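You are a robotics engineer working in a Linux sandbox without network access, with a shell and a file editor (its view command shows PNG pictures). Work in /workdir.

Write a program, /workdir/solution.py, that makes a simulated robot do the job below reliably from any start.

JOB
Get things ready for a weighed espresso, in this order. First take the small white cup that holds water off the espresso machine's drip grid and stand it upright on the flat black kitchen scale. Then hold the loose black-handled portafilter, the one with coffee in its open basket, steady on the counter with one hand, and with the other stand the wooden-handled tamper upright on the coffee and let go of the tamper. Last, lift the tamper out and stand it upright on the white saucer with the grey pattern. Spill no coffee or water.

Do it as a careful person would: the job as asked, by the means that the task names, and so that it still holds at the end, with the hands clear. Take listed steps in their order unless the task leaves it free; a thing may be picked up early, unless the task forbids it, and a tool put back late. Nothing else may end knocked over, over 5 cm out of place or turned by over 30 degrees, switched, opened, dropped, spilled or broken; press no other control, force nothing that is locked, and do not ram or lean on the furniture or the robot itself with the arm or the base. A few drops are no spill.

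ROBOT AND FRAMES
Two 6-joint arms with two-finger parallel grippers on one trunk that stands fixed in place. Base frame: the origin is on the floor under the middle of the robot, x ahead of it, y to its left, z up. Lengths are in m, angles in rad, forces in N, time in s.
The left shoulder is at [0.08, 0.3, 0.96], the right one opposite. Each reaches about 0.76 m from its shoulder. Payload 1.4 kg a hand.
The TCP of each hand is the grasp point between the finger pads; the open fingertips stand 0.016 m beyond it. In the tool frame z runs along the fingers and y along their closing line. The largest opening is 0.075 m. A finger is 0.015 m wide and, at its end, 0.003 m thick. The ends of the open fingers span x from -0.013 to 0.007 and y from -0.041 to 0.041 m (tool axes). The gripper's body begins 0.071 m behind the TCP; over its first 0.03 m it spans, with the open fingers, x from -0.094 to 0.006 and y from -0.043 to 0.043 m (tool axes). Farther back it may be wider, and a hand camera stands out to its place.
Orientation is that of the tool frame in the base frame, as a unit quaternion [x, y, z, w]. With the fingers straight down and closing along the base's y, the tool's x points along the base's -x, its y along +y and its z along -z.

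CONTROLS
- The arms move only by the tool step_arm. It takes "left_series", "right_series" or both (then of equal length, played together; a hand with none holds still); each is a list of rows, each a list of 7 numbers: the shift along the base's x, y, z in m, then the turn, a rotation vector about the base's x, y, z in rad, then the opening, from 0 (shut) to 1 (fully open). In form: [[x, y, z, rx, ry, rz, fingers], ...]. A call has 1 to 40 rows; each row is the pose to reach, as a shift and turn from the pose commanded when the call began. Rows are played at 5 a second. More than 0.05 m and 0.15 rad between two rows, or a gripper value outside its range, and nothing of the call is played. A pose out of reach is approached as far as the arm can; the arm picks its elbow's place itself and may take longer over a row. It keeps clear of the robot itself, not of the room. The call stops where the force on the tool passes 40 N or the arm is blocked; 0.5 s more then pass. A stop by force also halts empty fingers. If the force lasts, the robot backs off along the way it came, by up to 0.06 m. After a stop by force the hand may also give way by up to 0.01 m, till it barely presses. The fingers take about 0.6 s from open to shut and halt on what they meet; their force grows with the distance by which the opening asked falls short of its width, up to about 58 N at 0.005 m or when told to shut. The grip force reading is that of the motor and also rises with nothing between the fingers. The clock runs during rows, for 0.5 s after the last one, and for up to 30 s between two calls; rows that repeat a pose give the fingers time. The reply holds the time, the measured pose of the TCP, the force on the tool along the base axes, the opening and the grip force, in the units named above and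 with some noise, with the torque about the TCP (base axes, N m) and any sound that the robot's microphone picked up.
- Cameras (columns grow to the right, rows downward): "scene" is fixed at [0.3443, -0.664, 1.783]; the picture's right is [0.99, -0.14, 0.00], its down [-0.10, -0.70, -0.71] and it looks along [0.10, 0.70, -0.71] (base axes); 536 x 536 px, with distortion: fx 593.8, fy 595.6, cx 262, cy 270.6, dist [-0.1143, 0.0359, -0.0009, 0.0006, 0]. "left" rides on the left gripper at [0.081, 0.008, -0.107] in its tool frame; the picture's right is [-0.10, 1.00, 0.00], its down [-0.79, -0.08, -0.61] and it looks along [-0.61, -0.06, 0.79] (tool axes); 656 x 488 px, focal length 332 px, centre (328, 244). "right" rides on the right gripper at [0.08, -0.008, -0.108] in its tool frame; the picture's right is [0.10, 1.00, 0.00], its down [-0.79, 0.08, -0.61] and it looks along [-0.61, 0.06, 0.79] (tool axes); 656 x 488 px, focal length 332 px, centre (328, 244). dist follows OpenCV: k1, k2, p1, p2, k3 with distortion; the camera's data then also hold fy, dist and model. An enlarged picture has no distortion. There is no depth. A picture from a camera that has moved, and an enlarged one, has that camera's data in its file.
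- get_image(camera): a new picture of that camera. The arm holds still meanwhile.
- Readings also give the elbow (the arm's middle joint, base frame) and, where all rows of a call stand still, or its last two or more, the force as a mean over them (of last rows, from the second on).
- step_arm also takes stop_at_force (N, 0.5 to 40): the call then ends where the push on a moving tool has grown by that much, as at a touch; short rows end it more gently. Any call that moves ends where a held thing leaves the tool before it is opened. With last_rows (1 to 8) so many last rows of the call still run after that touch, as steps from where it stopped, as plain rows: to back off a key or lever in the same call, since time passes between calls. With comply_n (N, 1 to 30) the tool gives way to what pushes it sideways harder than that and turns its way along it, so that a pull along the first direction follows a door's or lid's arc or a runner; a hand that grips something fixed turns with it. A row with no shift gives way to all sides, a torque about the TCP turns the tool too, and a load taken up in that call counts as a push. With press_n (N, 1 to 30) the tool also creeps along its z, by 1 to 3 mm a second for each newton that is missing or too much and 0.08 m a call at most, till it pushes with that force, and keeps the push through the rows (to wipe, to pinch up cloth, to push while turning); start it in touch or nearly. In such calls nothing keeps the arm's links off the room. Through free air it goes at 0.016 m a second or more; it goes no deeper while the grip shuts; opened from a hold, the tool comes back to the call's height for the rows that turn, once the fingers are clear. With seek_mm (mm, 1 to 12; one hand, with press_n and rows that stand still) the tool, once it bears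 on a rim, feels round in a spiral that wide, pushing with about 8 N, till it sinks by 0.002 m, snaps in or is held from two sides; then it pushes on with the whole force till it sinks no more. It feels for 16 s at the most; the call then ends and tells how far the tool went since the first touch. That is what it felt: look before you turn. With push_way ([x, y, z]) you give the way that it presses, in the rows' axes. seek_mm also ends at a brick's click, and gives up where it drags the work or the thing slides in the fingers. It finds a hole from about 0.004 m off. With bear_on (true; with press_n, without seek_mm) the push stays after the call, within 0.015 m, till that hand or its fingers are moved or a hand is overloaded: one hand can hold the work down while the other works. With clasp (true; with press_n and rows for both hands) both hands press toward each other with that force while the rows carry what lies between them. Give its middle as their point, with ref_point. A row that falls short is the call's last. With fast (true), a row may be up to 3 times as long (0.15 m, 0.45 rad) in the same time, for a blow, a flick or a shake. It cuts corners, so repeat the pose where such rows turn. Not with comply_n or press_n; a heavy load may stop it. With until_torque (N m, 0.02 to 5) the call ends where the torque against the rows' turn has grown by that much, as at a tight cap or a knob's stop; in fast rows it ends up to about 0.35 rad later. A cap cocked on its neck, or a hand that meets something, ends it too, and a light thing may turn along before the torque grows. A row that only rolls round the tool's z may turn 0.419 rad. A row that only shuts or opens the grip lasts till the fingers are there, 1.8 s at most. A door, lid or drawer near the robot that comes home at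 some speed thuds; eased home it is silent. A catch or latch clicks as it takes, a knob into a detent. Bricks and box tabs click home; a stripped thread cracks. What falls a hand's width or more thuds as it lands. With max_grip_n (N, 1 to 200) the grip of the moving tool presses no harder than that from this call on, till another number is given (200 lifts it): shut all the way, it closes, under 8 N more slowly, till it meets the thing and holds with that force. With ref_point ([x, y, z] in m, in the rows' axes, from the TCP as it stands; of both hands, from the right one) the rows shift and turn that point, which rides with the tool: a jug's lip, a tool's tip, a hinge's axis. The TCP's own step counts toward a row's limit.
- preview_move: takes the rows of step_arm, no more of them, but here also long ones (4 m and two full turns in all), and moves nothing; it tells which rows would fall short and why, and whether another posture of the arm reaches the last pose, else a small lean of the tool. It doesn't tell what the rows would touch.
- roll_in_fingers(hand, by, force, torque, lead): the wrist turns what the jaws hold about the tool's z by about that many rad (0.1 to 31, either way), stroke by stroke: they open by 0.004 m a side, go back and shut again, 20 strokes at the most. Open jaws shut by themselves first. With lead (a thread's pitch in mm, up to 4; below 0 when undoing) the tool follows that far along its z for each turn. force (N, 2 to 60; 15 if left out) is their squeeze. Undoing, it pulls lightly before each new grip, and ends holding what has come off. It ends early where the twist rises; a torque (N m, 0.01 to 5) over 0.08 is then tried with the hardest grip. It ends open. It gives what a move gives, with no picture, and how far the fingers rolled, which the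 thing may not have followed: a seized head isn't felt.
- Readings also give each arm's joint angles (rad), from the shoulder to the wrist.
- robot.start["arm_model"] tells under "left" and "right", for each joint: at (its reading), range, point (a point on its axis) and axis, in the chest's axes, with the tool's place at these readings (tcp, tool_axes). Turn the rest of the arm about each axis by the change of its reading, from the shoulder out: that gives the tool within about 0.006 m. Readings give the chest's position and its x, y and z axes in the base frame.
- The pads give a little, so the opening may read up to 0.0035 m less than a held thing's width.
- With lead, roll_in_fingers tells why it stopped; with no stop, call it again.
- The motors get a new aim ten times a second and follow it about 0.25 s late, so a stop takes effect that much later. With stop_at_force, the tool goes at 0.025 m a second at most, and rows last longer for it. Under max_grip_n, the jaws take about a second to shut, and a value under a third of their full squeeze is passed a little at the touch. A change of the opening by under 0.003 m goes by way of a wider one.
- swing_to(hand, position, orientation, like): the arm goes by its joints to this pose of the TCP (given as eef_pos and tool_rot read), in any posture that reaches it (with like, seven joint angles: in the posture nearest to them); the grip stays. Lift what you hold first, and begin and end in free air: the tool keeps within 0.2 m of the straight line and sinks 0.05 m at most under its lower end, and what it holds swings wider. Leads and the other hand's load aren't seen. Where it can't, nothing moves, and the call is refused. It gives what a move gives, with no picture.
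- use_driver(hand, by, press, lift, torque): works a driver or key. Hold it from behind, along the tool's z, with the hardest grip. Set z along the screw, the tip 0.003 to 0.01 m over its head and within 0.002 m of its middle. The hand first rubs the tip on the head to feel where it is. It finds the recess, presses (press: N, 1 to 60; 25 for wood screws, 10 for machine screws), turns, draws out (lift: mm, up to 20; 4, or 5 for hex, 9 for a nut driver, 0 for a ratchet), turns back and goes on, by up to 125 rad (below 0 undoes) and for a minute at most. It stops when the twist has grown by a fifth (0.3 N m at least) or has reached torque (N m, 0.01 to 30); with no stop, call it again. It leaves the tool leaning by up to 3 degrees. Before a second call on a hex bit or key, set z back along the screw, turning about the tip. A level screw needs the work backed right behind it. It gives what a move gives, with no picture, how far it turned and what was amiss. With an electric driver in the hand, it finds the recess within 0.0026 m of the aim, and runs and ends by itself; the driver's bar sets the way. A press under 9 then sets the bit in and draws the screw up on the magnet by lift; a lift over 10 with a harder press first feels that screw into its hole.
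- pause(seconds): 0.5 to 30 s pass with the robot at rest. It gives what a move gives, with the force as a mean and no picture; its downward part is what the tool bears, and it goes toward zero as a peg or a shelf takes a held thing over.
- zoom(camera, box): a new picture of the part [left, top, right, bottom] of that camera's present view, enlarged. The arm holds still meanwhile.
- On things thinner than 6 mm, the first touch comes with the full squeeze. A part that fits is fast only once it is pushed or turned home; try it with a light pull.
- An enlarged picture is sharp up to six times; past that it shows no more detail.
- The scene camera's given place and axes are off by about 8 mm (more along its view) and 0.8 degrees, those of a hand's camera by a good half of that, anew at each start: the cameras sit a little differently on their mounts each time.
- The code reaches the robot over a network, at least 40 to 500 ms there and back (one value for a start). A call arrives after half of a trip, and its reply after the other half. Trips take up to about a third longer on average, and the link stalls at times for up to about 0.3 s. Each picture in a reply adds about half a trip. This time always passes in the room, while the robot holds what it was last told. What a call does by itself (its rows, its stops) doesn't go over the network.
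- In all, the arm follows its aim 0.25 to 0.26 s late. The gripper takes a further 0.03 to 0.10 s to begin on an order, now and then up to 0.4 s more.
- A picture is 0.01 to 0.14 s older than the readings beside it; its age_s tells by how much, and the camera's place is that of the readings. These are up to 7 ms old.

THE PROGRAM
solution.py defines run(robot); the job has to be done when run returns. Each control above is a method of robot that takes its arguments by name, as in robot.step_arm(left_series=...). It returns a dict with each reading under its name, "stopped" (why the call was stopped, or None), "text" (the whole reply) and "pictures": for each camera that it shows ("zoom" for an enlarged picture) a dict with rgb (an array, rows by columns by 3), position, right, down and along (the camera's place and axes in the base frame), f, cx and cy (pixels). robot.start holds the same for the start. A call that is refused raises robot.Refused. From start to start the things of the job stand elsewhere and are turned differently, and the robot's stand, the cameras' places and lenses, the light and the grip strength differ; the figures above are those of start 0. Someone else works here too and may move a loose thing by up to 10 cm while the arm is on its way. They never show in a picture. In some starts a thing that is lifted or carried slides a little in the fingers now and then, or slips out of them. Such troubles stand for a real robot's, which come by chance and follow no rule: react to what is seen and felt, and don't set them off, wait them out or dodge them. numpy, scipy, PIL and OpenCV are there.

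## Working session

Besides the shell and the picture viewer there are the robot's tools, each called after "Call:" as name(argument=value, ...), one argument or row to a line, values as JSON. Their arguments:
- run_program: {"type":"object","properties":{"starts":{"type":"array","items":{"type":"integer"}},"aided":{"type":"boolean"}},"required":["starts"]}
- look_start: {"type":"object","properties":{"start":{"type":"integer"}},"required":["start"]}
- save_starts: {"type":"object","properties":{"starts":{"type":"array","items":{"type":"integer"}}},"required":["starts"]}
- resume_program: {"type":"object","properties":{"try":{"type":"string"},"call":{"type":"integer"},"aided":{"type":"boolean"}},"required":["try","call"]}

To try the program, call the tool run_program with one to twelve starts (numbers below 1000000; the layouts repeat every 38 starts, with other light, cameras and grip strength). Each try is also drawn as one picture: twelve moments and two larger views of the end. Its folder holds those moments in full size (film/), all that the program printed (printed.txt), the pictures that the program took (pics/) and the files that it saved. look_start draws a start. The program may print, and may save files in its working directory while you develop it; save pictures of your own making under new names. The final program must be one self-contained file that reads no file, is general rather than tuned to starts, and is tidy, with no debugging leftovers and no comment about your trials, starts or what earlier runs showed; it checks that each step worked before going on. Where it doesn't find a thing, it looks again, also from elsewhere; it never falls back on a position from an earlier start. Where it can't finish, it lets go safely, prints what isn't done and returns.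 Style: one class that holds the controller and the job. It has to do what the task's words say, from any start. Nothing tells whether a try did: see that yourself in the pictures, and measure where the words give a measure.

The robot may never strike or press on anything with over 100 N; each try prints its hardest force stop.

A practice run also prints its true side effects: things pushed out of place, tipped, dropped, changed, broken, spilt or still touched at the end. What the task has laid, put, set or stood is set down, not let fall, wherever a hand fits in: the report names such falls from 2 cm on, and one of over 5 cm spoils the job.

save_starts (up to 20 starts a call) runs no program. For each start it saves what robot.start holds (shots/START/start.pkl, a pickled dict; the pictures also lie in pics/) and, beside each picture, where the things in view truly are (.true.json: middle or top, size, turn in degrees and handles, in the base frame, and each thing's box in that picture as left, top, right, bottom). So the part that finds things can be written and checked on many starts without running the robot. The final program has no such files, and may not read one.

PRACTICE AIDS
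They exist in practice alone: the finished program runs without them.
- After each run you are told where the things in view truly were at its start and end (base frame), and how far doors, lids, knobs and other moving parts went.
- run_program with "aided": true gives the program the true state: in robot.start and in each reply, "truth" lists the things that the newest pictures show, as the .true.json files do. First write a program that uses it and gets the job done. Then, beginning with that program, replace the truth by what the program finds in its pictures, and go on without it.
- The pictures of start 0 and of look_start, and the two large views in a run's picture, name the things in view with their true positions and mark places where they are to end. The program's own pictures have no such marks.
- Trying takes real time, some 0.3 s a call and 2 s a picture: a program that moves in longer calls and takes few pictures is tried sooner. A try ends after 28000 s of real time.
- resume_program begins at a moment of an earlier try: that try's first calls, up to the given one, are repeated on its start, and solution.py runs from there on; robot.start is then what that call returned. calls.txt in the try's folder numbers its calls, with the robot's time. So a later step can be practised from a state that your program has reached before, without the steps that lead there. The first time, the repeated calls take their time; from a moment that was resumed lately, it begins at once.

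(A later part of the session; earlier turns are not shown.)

```bash
cd /workdir; cat -n dev/job.py | sed -n 1,340p
```

```text
     1	from core import *
     2	from contextlib import suppress
     3	from itertools import product
     4	
     5	PITCHES, SWINGS = np.arange(-10, 76, 2.5) * DEG, np.arange(-75, 76, 15) * DEG
     6	LOOKOUTS = (0, 60), (0, 30), (-.45, 30), (-.45, 60), (.4, 60), (.3, 35)
     7	MIDDLE = np.arange(-.2, .21, .04), np.array([-150, -120, -90, -65, 65, 90, 120, 150, 180]) * DEG
     8	ENOUGH, AMPLE, NEAR = .012, .025, .06
     9	SEATS = {'scale': vec(.018, 0, .018), 'saucer': vec(0, 0, .005), 'portafilter': vec(0, 0, -.009)}
    10	
    11	
    12	def handle_grips():
    13	    """Poses of the tool on the portafilter's handle, in its frame, and what speaks against each."""
    14	    far, slant, lean, flip = grid((.05, .056, .075, .09, .105, .12), np.arange(-40, 41, 20) * DEG, np.arange(40, 141, 10) * DEG, (1, -1))
    15	    along = unit(vec(1, 0, -.227))
    16	    y = turn(slant[:, None] * along) @ Y
    17	    z = along * np.cos(lean)[:, None] + np.cross(y, along) * np.sin(lean)[:, None]
    18	    rots = np.stack([np.cross(y, z) * flip[:, None], y * flip[:, None], z], -1)
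    19	    places = vec(far, 0, -.0152 - .227 * far) - rots @ THINGS['portafilter'].seat
    20	    rim = ((.035 * heading(np.arange(-40, 41, 10) * DEG) - places[:, None]) @ rots)[..., 0].min(1)
    21	    keep = (far > .07) | (rim > .009)
    22	    return places[keep], rots[keep], .007 * abs(slant[keep])
    23	
    24	
    25	def leaning(merit):
    26	    """The merit of each pitch where the cup may be set down with the hand pitched up to two steps more."""
    27	    return np.max([np.roll(merit, -steps, -1) - .003 * steps for steps in range(3)], 0)
    28	
    29	
    30	def jointly(a, b):
    31	    """The merit of two moves with one grip: mostly that of the worse one."""
    32	    return np.minimum(a, b) + .1 * (a + b)
    33	
    34	
    35	class Job(Core):
    36	
    37	    # Planning
    38	
    39	    def room(self, hand, places, rots, shifts, **options):
    40	        """The least clearance over some shifts of each pose, as far as it matters."""
    41	        gaps = np.full(places[..., 0].size, AMPLE)
    42	        for shift in shifts:
    43	            keep = gaps > -.01
    44	            gaps[keep] = np.minimum(gaps[keep], self.clearance(hand, (places + shift).reshape(-1, 3)[keep], rots.reshape(-1, 3, 3)[keep], **options))
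    45	        return gaps.reshape(places.shape[:-1])
    46	
    47	    def way_up(self, name, rots):
    48	        back, up = THINGS[name].lift
    49	        return up * Z - back * heading(bearing(rots[..., 2]))
    50	
    51	    def grips(self, hand, name, feet, skip=(), more=()):
    52	        """For a turned thing standing at each of some places: the tool's poses and their merit by place, yaw and pitch."""
    53	        model = THINGS[name]
    54	        rots = aim(bearing(feet - shoulder(hand))[..., None, None] + SWINGS[:, None], PITCHES)
    55	        places = feet[..., None, None, :] + model.grip * Z - rots @ model.seat
    56	        places -= rots[..., 2] * np.clip((ENOUGH - self.joints(hand, places, rots)[1]) / 3, 0, model.slack)[..., None]
    57	        gaps = self.room(hand, places, rots, [0, -.05 * rots[..., 2], self.way_up(name, rots)], skip=[name, *skip], more=more, width=OPENING, alone=True)
    58	        return places, rots, gaps - .001 * abs(SWINGS)[:, None] - .002 * abs(PITCHES - .9)
    59	
    60	    def grips_now(self, hand, name):
    61	        """The same for the place where the thing stands, with the other hand if that is holding something."""
    62	        place, rot = self.pose(name)
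    63	        foot = place + THINGS[name].grip * (rot[:, 2] - Z)
    64	        places, rots, merits = self.grips(hand, name, foot, more=self.spheres(OTHER[hand]) if self.opening[OTHER[hand]] < 1 else ())
    65	        if name == 'cup':
    66	            ear = np.arccos(heading(bearing(rots[..., 2])) @ rot[:, 0]) / DEG
    67	            merits = np.minimum(merits, np.interp(ear, (50, 100, 130, 155), (AMPLE, ENOUGH + .003, .003, AMPLE)))
    68	        return places, rots, merits
    69	
    70	    def free_spots(self, name, more=()):
    71	        """Places on the counter and on the front of the drip grid where a turned thing can stand with room round it."""
    72	        machine = self.pose('machine')[0]
    73	        spots = vec(*grid(machine[0] + np.arange(-.425, -.2, .035), np.arange(-.7, .7, .05)), COUNTER)
    74	        spots = spots[np.min([distance(solid, spots + .012 * Z) for solid in [*self.solids([name]), *more]], 0) > .06]
    75	        if name == 'cup':
    76	            spots = np.r_[spots, machine + vec(-.057, np.arange(.14, .23, .02), .1)]
    77	        return spots
    78	
    79	    def plan_leg(self, name, ends, more=(), aside=False):
    80	        """The next carry toward a goal: the hand, the merit of each pitch at the carry's end, and that end or None for the goal.
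    81	
    82	        ends gives for each hand the merit of each pitch at the goal; more is what will stand in the way of the last carry.
    83	        With aside, the thing first has to leave its place."""
    84	        here = self.pose(name)[0]
    85	        starts = {hand: self.grips_now(hand, name)[2].max(0) for hand in SIDE if self.opening[hand] == 1}
    86	        options = [(np.minimum(self.grips(hand, name, here, more=more)[2].max(0), ends[hand]), hand, None) for hand in ends if hand in starts and not aside]
    87	        if max([np.minimum(end, starts[hand]).max() for end, hand, _ in options], default=0) < ENOUGH:
    88	            spots = self.free_spots(name, more)
    89	            onward = np.max([np.minimum(self.grips(hand, name, spots, more=more)[2], ends[hand]).max((1, 2)) for hand in ends], 0)
    90	            for spot, rest in zip(spots[onward > 0], onward[onward > 0]):
    91	                for hand in starts:
    92	                    if starts[hand].max() > -.01:
    93	                        options.append((np.minimum(self.grips(hand, name, spot)[2].max(0), rest), hand, spot))
    94	
    95	        def worth(end, hand, spot):
    96	            return jointly(starts[hand], end).max() - (0 if spot is None else .006 + .02 * norm(spot - here) + .1 * (spot[2] - COUNTER))
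    97	
    98	        best = max(options, key=lambda option: worth(*option), default=None)
    99	        if not best or np.minimum(starts[best[1]], best[0]).max() < -.008:
   100	            raise Trouble(f'no hand can take the {name} where it has to go')
   101	        self.log('plan', name, *best[1:], '%.4f' % np.minimum(starts[best[1]], best[0]).max(), 'pitch %d' % (PITCHES[jointly(starts[best[1]], best[0]).argmax()] / DEG))
   102	        return best[1], best[0], best[2]
   103	
   104	    def handle_room(self, hand, place, rot, skip=(), more=()):
   105	        """The tool's poses on the handle of the portafilter at a pose, and their merit."""
   106	        places, rots, flaws = handle_grips()
   107	        places, rots = place + places @ rot.T, rot @ rots
   108	        more = [*posed(THINGS['portafilter'].solids[:1], place, rot), *more]
   109	        return places, rots, self.room(hand, places, rots, [0, -.05 * rots[..., 2]], skip=['portafilter', *skip], more=more, width=OPENING, alone=True) - flaws
   110	
   111	    def plan_hold(self, place, rot):
   112	        """The best way to hold the portafilter at a pose and bring the tamper in with the other hand."""
   113	        plans, own = [SimpleNamespace(merit=-1)], posed(THINGS['portafilter'].solids, place, rot)
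   114	        for hand, other in OTHER.items():
   115	            places, rots, merits = self.handle_room(hand, place, rot, ['tamper'], [rod(place, place + .12 * Z, .03)])
   116	            if merits.max() < 0:
   117	                continue
   118	            tables = [self.grips(other, 'tamper', foot, ['portafilter'], own) for foot in (place + SEATS['portafilter'], self.pose('tamper')[0])]
   119	            bodies = [balls(other, inverse(other, tcp[merit > 0], axes[merit > 0])[0], OPENING) for tcp, axes, merit in tables]
   120	            for i in np.argsort(-merits)[:20]:
   121	                centres, radii = balls(hand, inverse(hand, places[i], rots[i])[0], .04)
   122	                tamp, pick = [np.minimum(merit, merits[i]) for _, _, merit in tables]
   123	                for merit, (_, _, alone), (theirs, sizes) in zip((tamp, pick), tables, bodies):
   124	                    gaps = (norm(theirs[:, :, None] - centres) - radii - sizes[:, None]).min((1, 2), initial=1)
   125	                    merit[alone > 0] = np.minimum(merit[alone > 0], gaps - .012)
   126	                tamp[:, PITCHES < .6] = -1
   127	                plans.append(SimpleNamespace(merit=max(np.minimum(tamp.max(0), pick.max(0)).max(), tamp.max() - .009), hand=hand, grip=i, shift=None,
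   128	                                             ends={other: tamp.max(0)}, body=[(c, None, None, r + .012) for c, r in zip(centres, radii)]))
   129	        return max(plans, key=lambda plan: plan.merit)
   130	
   131	    def shifts(self, place, rot, skip=()):
   132	        """Each hand's best grips, near the basket and far from it, for carrying the portafilter to a pose.
   133	
   134	        Gives their merit, the hand, the grip and the tool's poses at both ends."""
   135	        options, far, up = [], handle_grips()[0][:, 0], THINGS['portafilter'].lift[1] * Z
   136	        points = place + skin(THINGS['portafilter'].solids) @ rot.T
   137	        space = min(distance(solid, points).min() for solid in self.solids(['portafilter', *skip])) + .004
   138	        for hand in SIDE:
   139	            (starts, frames, first), (ends, rots, last) = (self.handle_room(hand, *pose, skip) for pose in (self.pose('portafilter'), (place, rot)))
   140	            merits = np.minimum(first, last).clip(max=space)
   141	            merits += np.interp(far, (NEAR, .07, .12), (.006, 0, -.005)) * (merits > 0)
   142	            best = [np.where(kind, merits, -1).argmax() for kind in (far < NEAR, far > NEAR)]
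   143	            options += [(merits[i], hand, i, (starts[i] + up, frames[i]), (ends[i] + up, rots[i])) for i in best]
   144	        return sorted(options, key=lambda option: -option[0])
   145	
   146	    def sweep(self, option, skip=()):
   147	        """The solids that the portafilter passes through in such a carry, or None if it has no clear way."""
   148	        _, hand, grip, start, end = option
   149	        place, rot = among(handle_grips(), grip)
   150	        solids = posed(THINGS['portafilter'].solids, -place @ rot, rot.T)
   151	        chain = self.route(hand, start, end, ('portafilter', skin(solids)), width=.022, alone=True, skip=skip)
   152	        return chain and [solid for a, b in zip(chain, chain[1:]) for pose in zip(*between(a, b, np.linspace(0, 1, 4))) for solid in posed(solids, *pose)]
   153	
   154	    def plan_regrip(self, place, rot):
   155	        """The merit of a pose of the portafilter for taking it near the basket, where it can be lifted over things."""
   156	        near = handle_grips()[0][:, 0] < NEAR
   157	        return SimpleNamespace(merit=max(self.handle_room(hand, place, rot)[2][near].max() for hand in SIDE), body=[])
   158	
   159	    def plan_shift(self, judge, region, skip=()):
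   160	        """The best plan that judge makes for a pose in a region, with the carry that brings the portafilter there, or None.
   161	
   162	        The things in skip may be put aside first."""
   163	        (place, rot), (x, y, yaw) = self.pose('portafilter'), grid(np.arange(.38, .53, .035), *region)
   164	        places, rots = vec(x, y, place[2]), turn(yaw[:, None] * Z)
   165	        points = places[:, None] + skin(THINGS['portafilter'].solids) @ np.swapaxes(rots, 1, 2)
   166	        free = np.min([distance(solid, points).min(1) for solid in self.solids(['portafilter', *skip])], 0) > .025
   167	        free &= (points[..., 0].min(1) > self.front() + .015) & (stride((place, rot), (places, rots)) > .05)
   168	        costs = .02 * norm(places - place) + .002 * norm(rotvec(rots @ rot.T))
   169	        best, worth, tries = None, -1, 0
   170	        for k in np.argsort(costs):
   171	            least = max(.008, worth + costs[k])
   172	            if not free[k] or tries > (8 if best else 24) or least > AMPLE - .004:
   173	                continue
   174	            options = [option for option in self.shifts(places[k], rots[k], skip) if option[0] + .004 > least]
   175	            plan = options and judge(places[k], rots[k])
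   176	            for option in options if plan and plan.merit > least else []:
   177	                swept, tries = self.sweep(option, skip), tries + 1
   178	                if swept:
   179	                    best, worth = plan, min(option[0] + .004, plan.merit) - costs[k]
   180	                    plan.shift, plan.blocked, plan.body = (*option[1:3], places[k], rots[k]), bool(skip), plan.body + swept
   181	                    self.log('turn', skip, *option[1:3], places[k], '%d' % (yaw[k] / DEG), 'shift %.3f hold %.3f' % (option[0], plan.merit), tries)
   182	                    break
   183	        return best
   184	
   185	    def plan_tamp(self):
   186	        """A plan for holding the portafilter where it lies or, if both hands have no room there, for shifting it."""
   187	        place, rot = self.pose('portafilter')
   188	        plan = self.plan_hold(place, rot)
   189	        self.log('hold %.3f' % plan.merit)
   190	        if plan.merit < (.003 if self.trail else .007):
   191	            plan = self.plan_shift(self.plan_hold, MIDDLE) or self.plan_shift(self.plan_hold, MIDDLE, ['tamper']) or plan
   192	        if plan.merit < 0:
   193	            plan = self.plan_shift(self.plan_regrip, (place[1] + np.arange(-.08, .09, .04), bearing(rot[:, 0]) + np.arange(-1, 1.1, .5)))
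   194	        if not plan:
   195	            raise Trouble('both hands have no room at the portafilter')
   196	        return plan
   197	
   198	    def plan_return(self, place, rot):
   199	        """The best carry of the portafilter to a pose or close to it, or None."""
   200	        nudges = [(0, 0, 0), *product((-.014, .014), (-.014, .014), (-.15, .15))]
   201	        poses = [(place + (x, y, 0) - .045 * yaw * rot[:, 1], turn(yaw * Z) @ rot) for x, y, yaw in nudges]
   202	        options = [(option[0] + .006 * (k == 0), option, pose) for k, pose in enumerate(poses) for option in self.shifts(*pose) if option[0] > -.005]
   203	        for _, option, pose in sorted(options, key=lambda option: -option[0])[:12]:
   204	            if self.sweep(option):
   205	                self.log('back', option[:3], pose[0] - place)
   206	                return *option[1:3], *pose
   207	        return None
   208	
   209	    # Looking round
   210	
   211	    def see(self, camera, *names):
   212	        view = self.view(camera)
   213	        return [self.look(view, name) for name in names]
   214	
   215	    def confirm(self, name, *cameras):
   216	        """Makes sure of a thing's place with the first camera that shows it; if none does, searches round about. Gives the first view."""
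   217	        views = []
   218	        for camera in cameras:
   219	            views.append(self.view(camera))
   220	            if self.look(views[-1], name):
   221	                return views[0]
   222	        if not any(self.look(view, name, True) for view in views):
   223	            raise Trouble(f'the {name} is not to be seen')
   224	        return views[0]
   225	
   226	    def orient(self, views, name):
   227	        """Turns the estimate of the cup or the portafilter to where views show its handle. Gives how plainly they do."""
   228	        model, (place, rot), turns = THINGS[name], self.pose(name), np.arange(0, 360, 2) * DEG
   229	        for view in views:
   230	            self.correct(view)
   231	        scores = sum(contrast(view, model.handle, vec(*place, bearing(rot[:, 0]) + turns), model.gap).clip(0) ** 2 for view in views)
   232	        self.log('orient', name, '%.2f %.2f %d' % (scores[0], scores.max(), scores.argmax() * 2))
   233	        if scores.max() > .4 + 2 * scores[np.cos(turns) > .98].max():
   234	            self.put(name, place, turn(bearing(np.exp(10 * scores) @ heading(turns)) * Z) @ rot, .01)
   235	            for view in views:
   236	                self.look(view, name)
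   237	        return scores.max()
   238	
   239	    def locate(self, views, name, matches):
   240	        """Looks for a thing where it should be, then round about, then wherever it may have stood at first."""
   241	        home = name not in self.belief or abs(self.pose(name)[0][2] - COUNTER - THINGS[name].height) < .012
   242	        if name in self.belief and not (home and THINGS[name].witnesses > 1):
   243	            if any([self.look(view, name) for view in views]) or any(self.look(view, name, True) for view in views):
   244	                return True
   245	        return home and (name == 'machine' or 'machine' in self.belief) and self.find(views, name, matches)
   246	
   247	    def topple(self, views, matches):
   248	        """Takes the tamper for toppled if two views agree on that; in a single one it looks much the same standing."""
   249	        standing = self.belief.pop('tamper', None)
   250	        matches[:] = [match for match in matches if match.view.camera in SIDE]
   251	        if not self.find(views, TOPPLED, matches) and standing:
   252	            self.belief['tamper'] = standing
   253	        return TOPPLED in self.belief
   254	
   255	    def survey(self, first):
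   256	        """Finds every thing, looking from further places while one is missing."""
   257	        again, lying = 'machine' in self.belief, []
   258	        missing = {name: [] for name in THINGS if name != TOPPLED and not (again and name == 'machine')}
   259	        self.belief.pop(TOPPLED, None)
   260	        for outward, pitch in LOOKOUTS[first:] + LOOKOUTS[:first]:
   261	            for hand in SIDE:
   262	                self.park(hand, outward, pitch * DEG)
   263	            views = [self.view(camera) for camera in CAMERAS]
   264	            if again and 'tamper' in missing and self.topple(views, lying):
   265	                del missing['tamper']
   266	            for name in list(missing):
   267	                if self.locate(views, name, missing[name]) and (name != 'portafilter' or self.orient(views, name) > .85):
   268	                    del missing[name]
   269	            if not missing:
   270	                return
   271	        raise Trouble(f'the {min(missing)} is not to be found')
   272	
   273	    def inspect(self, name):
   274	        """Looks from close by at a thing that seems to be at the end of the arms' reach."""
   275	        place = self.pose(name)[0] + THINGS[name].grip * Z
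   276	        hand = min(SIDE, key=lambda hand: norm(place - shoulder(hand)))
   277	        if norm(place - shoulder(hand)) > .7 and self.grips_now(hand, name)[2].max() < ENOUGH / 2:
   278	            rot = aim(bearing(place - shoulder(hand)), 12 * DEG)
   279	            self.travel(hand, *self.stand_off(hand, place - .02 * rot[:, 2], rot))
   280	            self.confirm(name, hand, 'scene')
   281	            self.see(hand, 'machine')
   282	
   283	    # Taking hold and letting go
   284	
   285	    def stand_off(self, hand, place, rot):
   286	        """A pose short of the given one from which the hand's camera sees what lies there, past any load."""
   287	        if self.held[hand]:
   288	            ahead = heading(bearing(rot[:, 1]) - np.pi / 2)
   289	            side = np.cross(Z, ahead) * np.sign(np.cross(Z, ahead) @ (self.pose(hand)[0] - place) + 1e-9)
   290	            steps = np.array([(.05, .06), (.05, -.06), (.08, .04), (.08, -.04), (.08, 0), (.04, 0), (0, 0)]) @ [-ahead, side]
   291	        else:
   292	            steps = np.array([(.1, .03), (.08, .03), (.08, 0), (.06, .02), (.05, 0)]) @ [-rot[:, 2], Z]
   293	        gaps = self.clearance(hand, place + steps, np.broadcast_to(rot, (len(steps), 3, 3)), self.load(hand))
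   294	        return place + steps[np.minimum(gaps, ENOUGH).argmax()], rot
   295	
   296	    def take(self, hand, name, options):
   297	        """Closes in on a thing, looking as it goes, and grips it. options() gives the tool's poses at the thing and their merit."""
   298	        model, grip = THINGS[name], None
   299	        for looks in range(5):
   300	            places, rots, merits = options()
   301	            grip = grip if looks and merits[grip] > merits.max() - .003 else np.unravel_index(merits.argmax(), merits.shape)
   302	            self.log('take', name, hand, grip, '%.4f' % merits[grip])
   303	            if merits[grip] < -.01 or looks == 4:
   304	                raise Trouble(f'the {hand} hand has no room to take the {name}')
   305	            goal = self.stand_off(hand, places[grip], rots[grip])
   306	            if looks and stride(self.pose(hand), goal) < .045:
   307	                break
   308	            self.travel(hand, *goal)
   309	            view = self.confirm(name, hand, 'scene')
   310	            if len(model.handle):
   311	                self.orient([view], name)
   312	        if self.pose(name)[0][2] > COUNTER + .09:
   313	            self.see(hand, 'machine')
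   314	        ahead = rots[grip][:, 2]
   315	        # An ear that is in a finger's way is met at its top and pushed round, so that the finger can't get caught in it.
   316	        over = .014 * Z * (name == 'cup' and -.9 < heading(bearing(ahead)) @ self.pose(name)[1][:, 0] < .55)
   317	        for step, offset in enumerate([over - .06 * ahead, over - .03 * ahead, over, *np.zeros((3, 3))]):
   318	            before = self.pose(name)[0]
   319	            self.move(hand, places[grip] + offset, rots[grip], within=.002 - offset @ ahead / 20)
   320	            if step == 2 and over.any():
   321	                self.doubt(name, .003, .003, 0, 0, 0, .5)
   322	            found = self.see(hand, name)[0]
   323	            places, rots, merits = options()
   324	            if not found and not step or norm(self.pose(name)[0] - before) > .025 or merits[grip] < -.014:
   325	                raise Trouble(f'the {name} is not where it was')
   326	            miss = (places[grip] - self.pose(hand)[0]) @ rots[grip]
   327	            self.log('miss', miss * 1e3)
   328	            if not offset.any() and (not found or (abs(miss) < (.004, .002, .004)).all()):
   329	                break
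   330	        self.fingers(hand, 0, model.force)
   331	        self.doubt(name, .002, .002, .001, .02, .02, .05)
   332	        self.show('taken')
   333	        if not self.gripping(hand, name):
   334	            raise Trouble(f'the {hand} hand missed the {name}')
   335	
   336	    def gripping(self, hand, name):
   337	        return THINGS[name].width[0] < self.width(hand) < THINGS[name].width[1]
   338	
   339	    def lift(self, hand, name):
   340	        self.held[hand] = name
```

```bash
cd /workdir; cat -n dev/job.py | sed -n 341,650p
```

```text
   341	        self.origin = place, rot = self.pose(hand)
   342	        self.move(hand, place + self.way_up(name, rot), pace=.005, within=.004)
   343	        self.mind(hand)
   344	        self.show('lifted')
   345	
   346	    def mind(self, hand, *marks):
   347	        """Checks that a hand still has its load, and how it sits there now."""
   348	        if not self.gripping(hand, self.held[hand]):
   349	            raise Trouble(f'the {self.held[hand]} has slipped')
   350	        return self.see(hand, self.held[hand], *marks)
   351	
   352	    def pick(self, hand, name, end):
   353	        def options():
   354	            places, rots, merits = self.grips_now(hand, name)
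   355	            return places, rots, jointly(merits, end)
   356	        self.take(hand, name, options)
   357	        self.lift(hand, name)
   358	
   359	    def touch_down(self, hand, height):
   360	        """Lowers the load by about a height and on, till what is under it takes its weight and the hand sinks no more."""
   361	        for _ in range(12):
   362	            way, (tcp, rot) = np.clip(height, .003, .03) + .005, self.pose(hand)
   363	            self.follow(hand, [(tcp, rot), (tcp - way * Z, rot)], .003, bear=False)
   364	            gone = tcp[2] - self.pose(hand)[0][2]
   365	            height -= gone
   366	            self.show('down %.4f of %.4f' % (gone, way))
   367	            if gone < way - .003:
   368	                return
   369	
   370	    def let_go(self, hand):
   371	        """Opens a hand, draws it back and sees where its load stands."""
   372	        name, self.held[hand] = self.held[hand], None
   373	        if name and self.gripping(hand, name):
   374	            self.doubt(name, .003, .003, .003, .03, .03, .05)
   375	        elif name:
   376	            place, rot = self.pose(name)
   377	            self.put(name, np.r_[place[:2], self.surface(name)], rot, .03)
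   378	            self.doubt(name, 0, 0, .02, .2, .2, 0)
   379	        self.fingers(hand, OPENING)
   380	        tcp, rot = self.pose(hand)
   381	        self.move(hand, tcp - .055 * rot[:, 2], within=.006)
   382	        if name:
   383	            self.confirm(name, hand, 'scene')
   384	        self.show('stood')
   385	
   386	    # Carrying
   387	
   388	    def carrying(self, hand, place, yaw, lean=0):
   389	        """The tool's pose that brings the thing it holds to a place, level, with its closing line at that yaw."""
   390	        (tcp, rot), (foot, axes) = self.pose(hand), self.pose(self.held[hand])
   391	        change = turn(np.cross(axes[:, 2], Z))
   392	        change = turn(lean * heading(yaw)) @ turn((yaw - bearing(change @ rot[:, 1])) * Z) @ change
   393	        return place + change @ (tcp - foot), change @ rot
   394	
   395	    def carry(self, hand, goal):
   396	        """Carries a load to the pose goal(), stopping now and then to see how it sits."""
   397	        for _ in range(8):
   398	            chain, rest = self.way(hand, goal()), .2
   399	            for k, (a, b) in enumerate(zip(chain, chain[1:])):
   400	                if stride(a, b) > rest + .03:
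   401	                    chain = chain[:k + 1] + [*zip(*between(a, b, [max(rest, 0) / stride(a, b)]))]
   402	                    break
   403	                rest -= stride(a, b)
   404	            self.follow(hand, chain, .014)
   405	            self.mind(hand)
   406	            if stride(self.pose(hand), goal()) < .025:
   407	                return
   408	        raise Trouble(f'the {self.held[hand]} does not get there')
   409	
   410	    def set_ways(self, hand, targets):
   411	        """For each of some places: the merit of standing the held thing there, and the yaw and lean that this takes."""
   412	        name = self.held[hand]
   413	        pitch = abs(PITCHES + np.arcsin(self.pose(hand)[1][:, 2] @ self.pose(name)[1][:, 2])).argmin()
   414	        _, rots, merits = self.grips(hand, name, targets, more=self.spheres(OTHER[hand]) if self.opening[OTHER[hand]] < 1 else ())
   415	        merits = merits[..., pitch:pitch + (4 if name == 'cup' else 1)]
   416	        merits = merits - .003 * np.arange(merits.shape[-1])
   417	        best = [np.unravel_index(merit.argmax(), merit.shape) for merit in merits]
   418	        return merits.max((1, 2)), [(bearing(rot[swing, 0, :, 1]), PITCHES[steps] - PITCHES[0]) for rot, (swing, steps) in zip(rots, best)]
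   419	
   420	    def bring(self, hand, target, height, support=None, lean=0):
   421	        """Carries a turned thing to above target(), looking at its support on the way. Gives the yaw and lean at which it goes down."""
   422	        for _ in range(3):
   423	            planned = target()
   424	            (merit,), (way,) = self.set_ways(hand, planned[None])
   425	            way = way[0], way[1] + lean
   426	            self.log('bring', np.array(way) / DEG, '%.4f' % merit)
   427	            if merit < -.008:
   428	                break
   429	            if support:
   430	                self.carry(hand, lambda: self.stand_off(hand, *self.carrying(hand, planned + height * Z, *way)))
   431	                self.confirm(support, hand, 'scene', OTHER[hand])
   432	            if norm(target() - planned) < .025:
   433	                self.carry(hand, lambda: self.carrying(hand, target() + height * Z, *way))
   434	                return way
   435	        raise Trouble(f'the {hand} hand has no room to set the {self.held[hand]} down')
   436	
   437	    def lower(self, hand, target, way, *marks):
   438	        """Sets the load down at target() and lets go."""
   439	        for _ in range(3):
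   440	            self.move(hand, *self.carrying(hand, target() + .009 * Z, *way), pace=.005, within=.0025)
   441	            self.mind(hand, *marks)
   442	            miss = self.pose(self.held[hand])[0] - target()
   443	            if norm(miss[:2]) < .004:
   444	                break
   445	        self.touch_down(hand, miss[2])
   446	        self.let_go(hand)
   447	
   448	    def stand(self, hand, spot):
   449	        self.lower(hand, lambda: spot, self.bring(hand, lambda: spot, .02))
   450	
   451	    def on(self, support):
   452	        place, rot = self.pose(support)
   453	        return place + rot @ SEATS[support]
   454	
   455	    def relocate(self, name, support):
   456	        """Stands a turned thing on its support, by way of other places where one grip doesn't serve."""
   457	        for _ in range(4):
   458	            if norm(self.pose(name)[0] - self.on(support)) < (.035 if name == 'cup' else .014):
   459	                return
   460	            self.inspect(name)
   461	            ends = {hand: self.grips(hand, name, self.on(support))[2].max(0) for hand in SIDE}
   462	            hand, end, spot = self.plan_leg(name, {hand: leaning(merit) for hand, merit in ends.items()} if name == 'cup' else ends)
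   463	            if self.opening[OTHER[hand]] == 1:
   464	                self.park(OTHER[hand])
   465	            self.pick(hand, name, end)
   466	            if self.opening[OTHER[hand]] < 1:
   467	                self.let_go(OTHER[hand])
   468	                self.park(OTHER[hand])
   469	            if spot is None:
   470	                self.lower(hand, lambda: self.on(support), self.bring(hand, lambda: self.on(support), .025, support), support)
   471	            else:
   472	                self.stand(hand, spot)
   473	        raise Trouble(f'the {name} does not stand on the {support}')
   474	
   475	    def stand_up(self):
   476	        """Lifts the toppled tamper by its knob, held so lightly that it swings upright, and sets it down."""
   477	        def options(hand):
   478	            place, rot = self.pose(TOPPLED)
   479	            rots = aim(bearing(rot[:, 0]) + yaws, pitches)
   480	            places = place + .021 * Z - rots @ THINGS['tamper'].seat
   481	            gaps = self.room(hand, places, rots, [0, -.05 * rots[..., 2], rot @ rise], skip=[TOPPLED],
   482	                             more=posed(THINGS[TOPPLED].solids[:1], place, rot), width=OPENING, alone=True)
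   483	            return places, rots, gaps - .003 * abs(np.cos(pitches)) - .018 * np.sin(yaws) ** 2
   484	
   485	        yaws, pitches = grid(np.radians(np.r_[-36:37:9, 144:217:9]), np.arange(30, 151, 5) * DEG)
   486	        rise = vec(.03, 0, .062)
   487	        hand = max(SIDE, key=lambda hand: options(hand)[2].max())
   488	        self.park(OTHER[hand])
   489	        self.take(hand, TOPPLED, partial(options, hand))
   490	        tcp, rot = self.pose(hand)[0], self.belief.pop(TOPPLED)[1]
   491	        self.put('tamper', tcp - THINGS['tamper'].grip * Z, rot, .005)
   492	        self.held[hand] = 'tamper'
   493	        self.move(hand, tcp + rot @ rise, pace=.004)
   494	        self.show('hung')
   495	        self.touch_down(hand, self.pose('tamper')[0][2] - self.surface('tamper'))
   496	        self.let_go(hand)
   497	
   498	    # The portafilter
   499	
   500	    def grasp_handle(self, hand, grip):
   501	        def options():
   502	            places, rots, merits = self.handle_room(hand, *self.pose('portafilter'))
   503	            if stride(self.pose('portafilter'), planned) > .04:
   504	                raise Trouble('the portafilter is not where it was')
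   505	            return places[[grip]], rots[[grip]], merits[[grip]]
   506	        planned = self.pose('portafilter')
   507	        self.park(OTHER[hand])
   508	        self.take(hand, 'portafilter', options)
   509	
   510	    def lay(self, hand, place, rot):
   511	        """Carries the portafilter to a pose and sets it down. The hand keeps its slant: the counter sets a drooping basket right."""
   512	        def goal(height):
   513	            (tcp, axes), (middle, frame), (origin, slant) = self.pose(hand), self.pose('portafilter'), self.origin
   514	            slant = turn((bearing(rot[:, 0]) - bearing(frame[:, 0]) + bearing(axes[:, 1]) - bearing(slant[:, 1])) * Z) @ slant
   515	            tcp = np.r_[(place + slant @ axes.T @ (tcp - middle))[:2], origin[2] + height]
   516	            short = np.clip((.004 - self.joints(hand, tcp, slant)[1]) / 3, 0, .012)
   517	            return tcp - short * heading(bearing(tcp - shoulder(hand))), slant
   518	        self.carry(hand, lambda: goal(THINGS['portafilter'].lift[1]))
   519	        self.move(hand, *goal(.008), pace=.005)
   520	        self.mind(hand)
   521	        self.touch_down(hand, self.pose(hand)[0][2] - self.origin[0][2])
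   522	        self.let_go(hand)
   523	
   524	    def shift(self, hand, grip, place, rot):
   525	        self.grasp_handle(hand, grip)
   526	        self.trail.append(self.pose('portafilter'))
   527	        self.lift(hand, 'portafilter')
   528	        self.lay(hand, place, rot)
   529	
   530	    def tamp(self):
   531	        for _ in range(6):
   532	            plan = self.plan_tamp()
   533	            if plan.shift and not plan.blocked:
   534	                self.shift(*plan.shift)
   535	                continue
   536	            hand, end, spot = self.plan_leg('tamper', plan.ends, plan.body, bool(plan.shift))
   537	            if spot is None:
   538	                break
   539	            self.park(OTHER[hand])
   540	            self.pick(hand, 'tamper', end)
   541	            self.stand(hand, spot)
   542	        if plan.shift or spot is not None:
   543	            raise Trouble('the tamper stands in the way')
   544	        self.grasp_handle(plan.hand, plan.grip)
   545	        self.pick(hand, 'tamper', end)
   546	        self.insert(hand, self.bring(hand, lambda: self.on('portafilter'), .036, 'portafilter', -10 * DEG)[0])
   547	        self.let_go(hand)
   548	        if not self.seated():
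   549	            raise Trouble('the tamper does not stand on the coffee')
   550	
   551	    def seated(self):
   552	        """Whether the tamper stands upright in the basket, well below its rim."""
   553	        (foot, axes), (middle, frame) = self.pose('tamper'), self.pose('portafilter')
   554	        self.log('REL', (foot - middle) * 1e3, (self.true('tamper')[0] - self.true('portafilter')[0]) * 1e3 if self.tap.T else '')
   555	        return norm((foot - middle)[:2]) < .012 and (foot - middle)[2] < -.005 and axes[:, 2] @ frame[:, 2] > np.cos(7 * DEG)
   556	
   557	    def insert(self, hand, yaw):
   558	        """Dips the near edge of the tamper's base into the basket, draws it against the wall and lets it down level."""
   559	        def over(ahead, height, lean):
   560	            return self.carrying(hand, self.pose('portafilter')[0] + ahead * heading(yaw - np.pi / 2) + height * Z, yaw, lean * DEG)
   561	
   562	        for _ in range(4):
   563	            for height in .015, .01, .01, .01, .01:
   564	                self.move(hand, *over(.005, height, -10), pace=.005, within=.002)
   565	                seen = all(self.mind(hand, 'portafilter'))
   566	                miss = self.pose(hand)[0] - over(.005, .01, -10)[0]
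   567	                if seen and norm(miss[:2]) < .0025 and miss[2] < .004:
   568	                    break
   569	            self.follow(hand, [self.pose(hand), over(.005, -.002, -10), over(-.004, -.005, -10), over(-.003, -.011, 0), over(0, -.011, 0)], .0025)
   570	            self.show('in')
   571	            self.touch_down(hand, 0)
   572	            seen = all(self.mind(hand, 'portafilter'))
   573	            if seen and not self.seated():
   574	                self.send(hand, np.zeros((2, 7)), press_n=4, seek_mm=4, push_way=[0, 0, -1])
   575	                seen = all(self.mind(hand, 'portafilter'))
   576	            if seen and self.seated():
   577	                return
   578	            self.move(hand, self.pose(hand)[0] + .02 * Z, pace=.004)
   579	        raise Trouble('the tamper does not go into the basket')
   580	
   581	    def put_back(self):
   582	        """Returns the portafilter to where it lay at first, if need be by way of the place where it lay next."""
   583	        for _ in range(4):
   584	            ends = [place + np.outer((0, .09), rot[:, 0]) for place, rot in (self.pose('portafilter'), *self.trail[:1])]
   585	            self.log('off', ends[0] - ends[-1])
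   586	            if norm(ends[0] - ends[-1]).max() < .038 and norm(np.diff(ends[0] - ends[-1], axis=0)) < .033:
   587	                return
   588	            shift = self.plan_return(*self.trail[0]) or self.trail[1:] and self.plan_return(*self.trail[1])
   589	            if not shift:
   590	                break
   591	            self.shift(*shift)
   592	        raise Trouble('no hand can put the portafilter back')
   593	
   594	    # The job
   595	
   596	    def surface(self, name):
   597	        """The height at which a thing comes to stand where it is."""
   598	        place = self.pose(name)[0]
   599	        for support, height in ('machine', .1), ('scale', .018), ('saucer', .005), ('portafilter', -.009):
   600	            if support != name and distance(posed(THINGS[support].solids, *self.pose(support))[0], np.r_[place[:2], COUNTER + .01]) < 0:
   601	                return self.pose(support)[0][2] + height
   602	        return COUNTER + THINGS[name].height * (name == 'portafilter')
   603	
   604	    def put_down(self, hand):
   605	        """Sets a load down at a good place near by."""
   606	        name = self.held[hand]
   607	        if name == 'portafilter':
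   608	            return self.lay(hand, *self.trail[-1])
   609	        spots = self.free_spots(name)
   610	        merits = np.minimum(self.set_ways(hand, spots)[0], ENOUGH) - .03 * norm(spots - self.pose(name)[0])
   611	        self.stand(hand, spots[merits.argmax()])
   612	
   613	    def free_hands(self):
   614	        for hand in sorted(SIDE, key=lambda hand: not self.held[hand]):
   615	            if self.held[hand] and self.gripping(hand, self.held[hand]):
   616	                with suppress(Trouble):
   617	                    self.put_down(hand)
   618	            name = self.held[hand]
   619	            if name and self.gripping(hand, name):
   620	                self.touch_down(hand, self.pose(name)[0][2] - self.surface(name))
   621	            if self.opening[hand] < 1:
   622	                with suppress(Trouble):
   623	                    self.let_go(hand)
   624	
   625	    def work(self):
   626	        self.trail = []
   627	        steps = [('standing the cup on the scale', lambda: self.relocate('cup', 'scale')),
   628	                 ('standing the tamper on the coffee', self.tamp),
   629	                 ('standing the tamper on the saucer', lambda: self.relocate('tamper', 'saucer')),
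   630	                 ('putting the portafilter back', self.put_back)]
   631	        failures, lost = 0, True
   632	        while steps and failures < 7:
   633	            try:
   634	                if lost:
   635	                    self.free_hands()
   636	                    self.survey(max(0, failures - 1))
   637	                    if TOPPLED in self.belief:
   638	                        self.stand_up()
   639	                steps[0][1]()
   640	                steps, failures, lost = steps[1:], 0, False
   641	            except (Trouble, self.robot.Refused) as trouble:
   642	                print(f'Trouble with {steps[0][0]}: {trouble}.')
   643	                self.log('TROUBLE', trouble)
   644	                failures, lost = failures + 1, True
   645	        self.free_hands()
   646	        for hand in SIDE:
   647	            with suppress(Trouble):
   648	                self.park(hand)
   649	        for what, _ in steps if self.trail else steps[:-1]:
   650	            print(f'Not done: {what}.')
```

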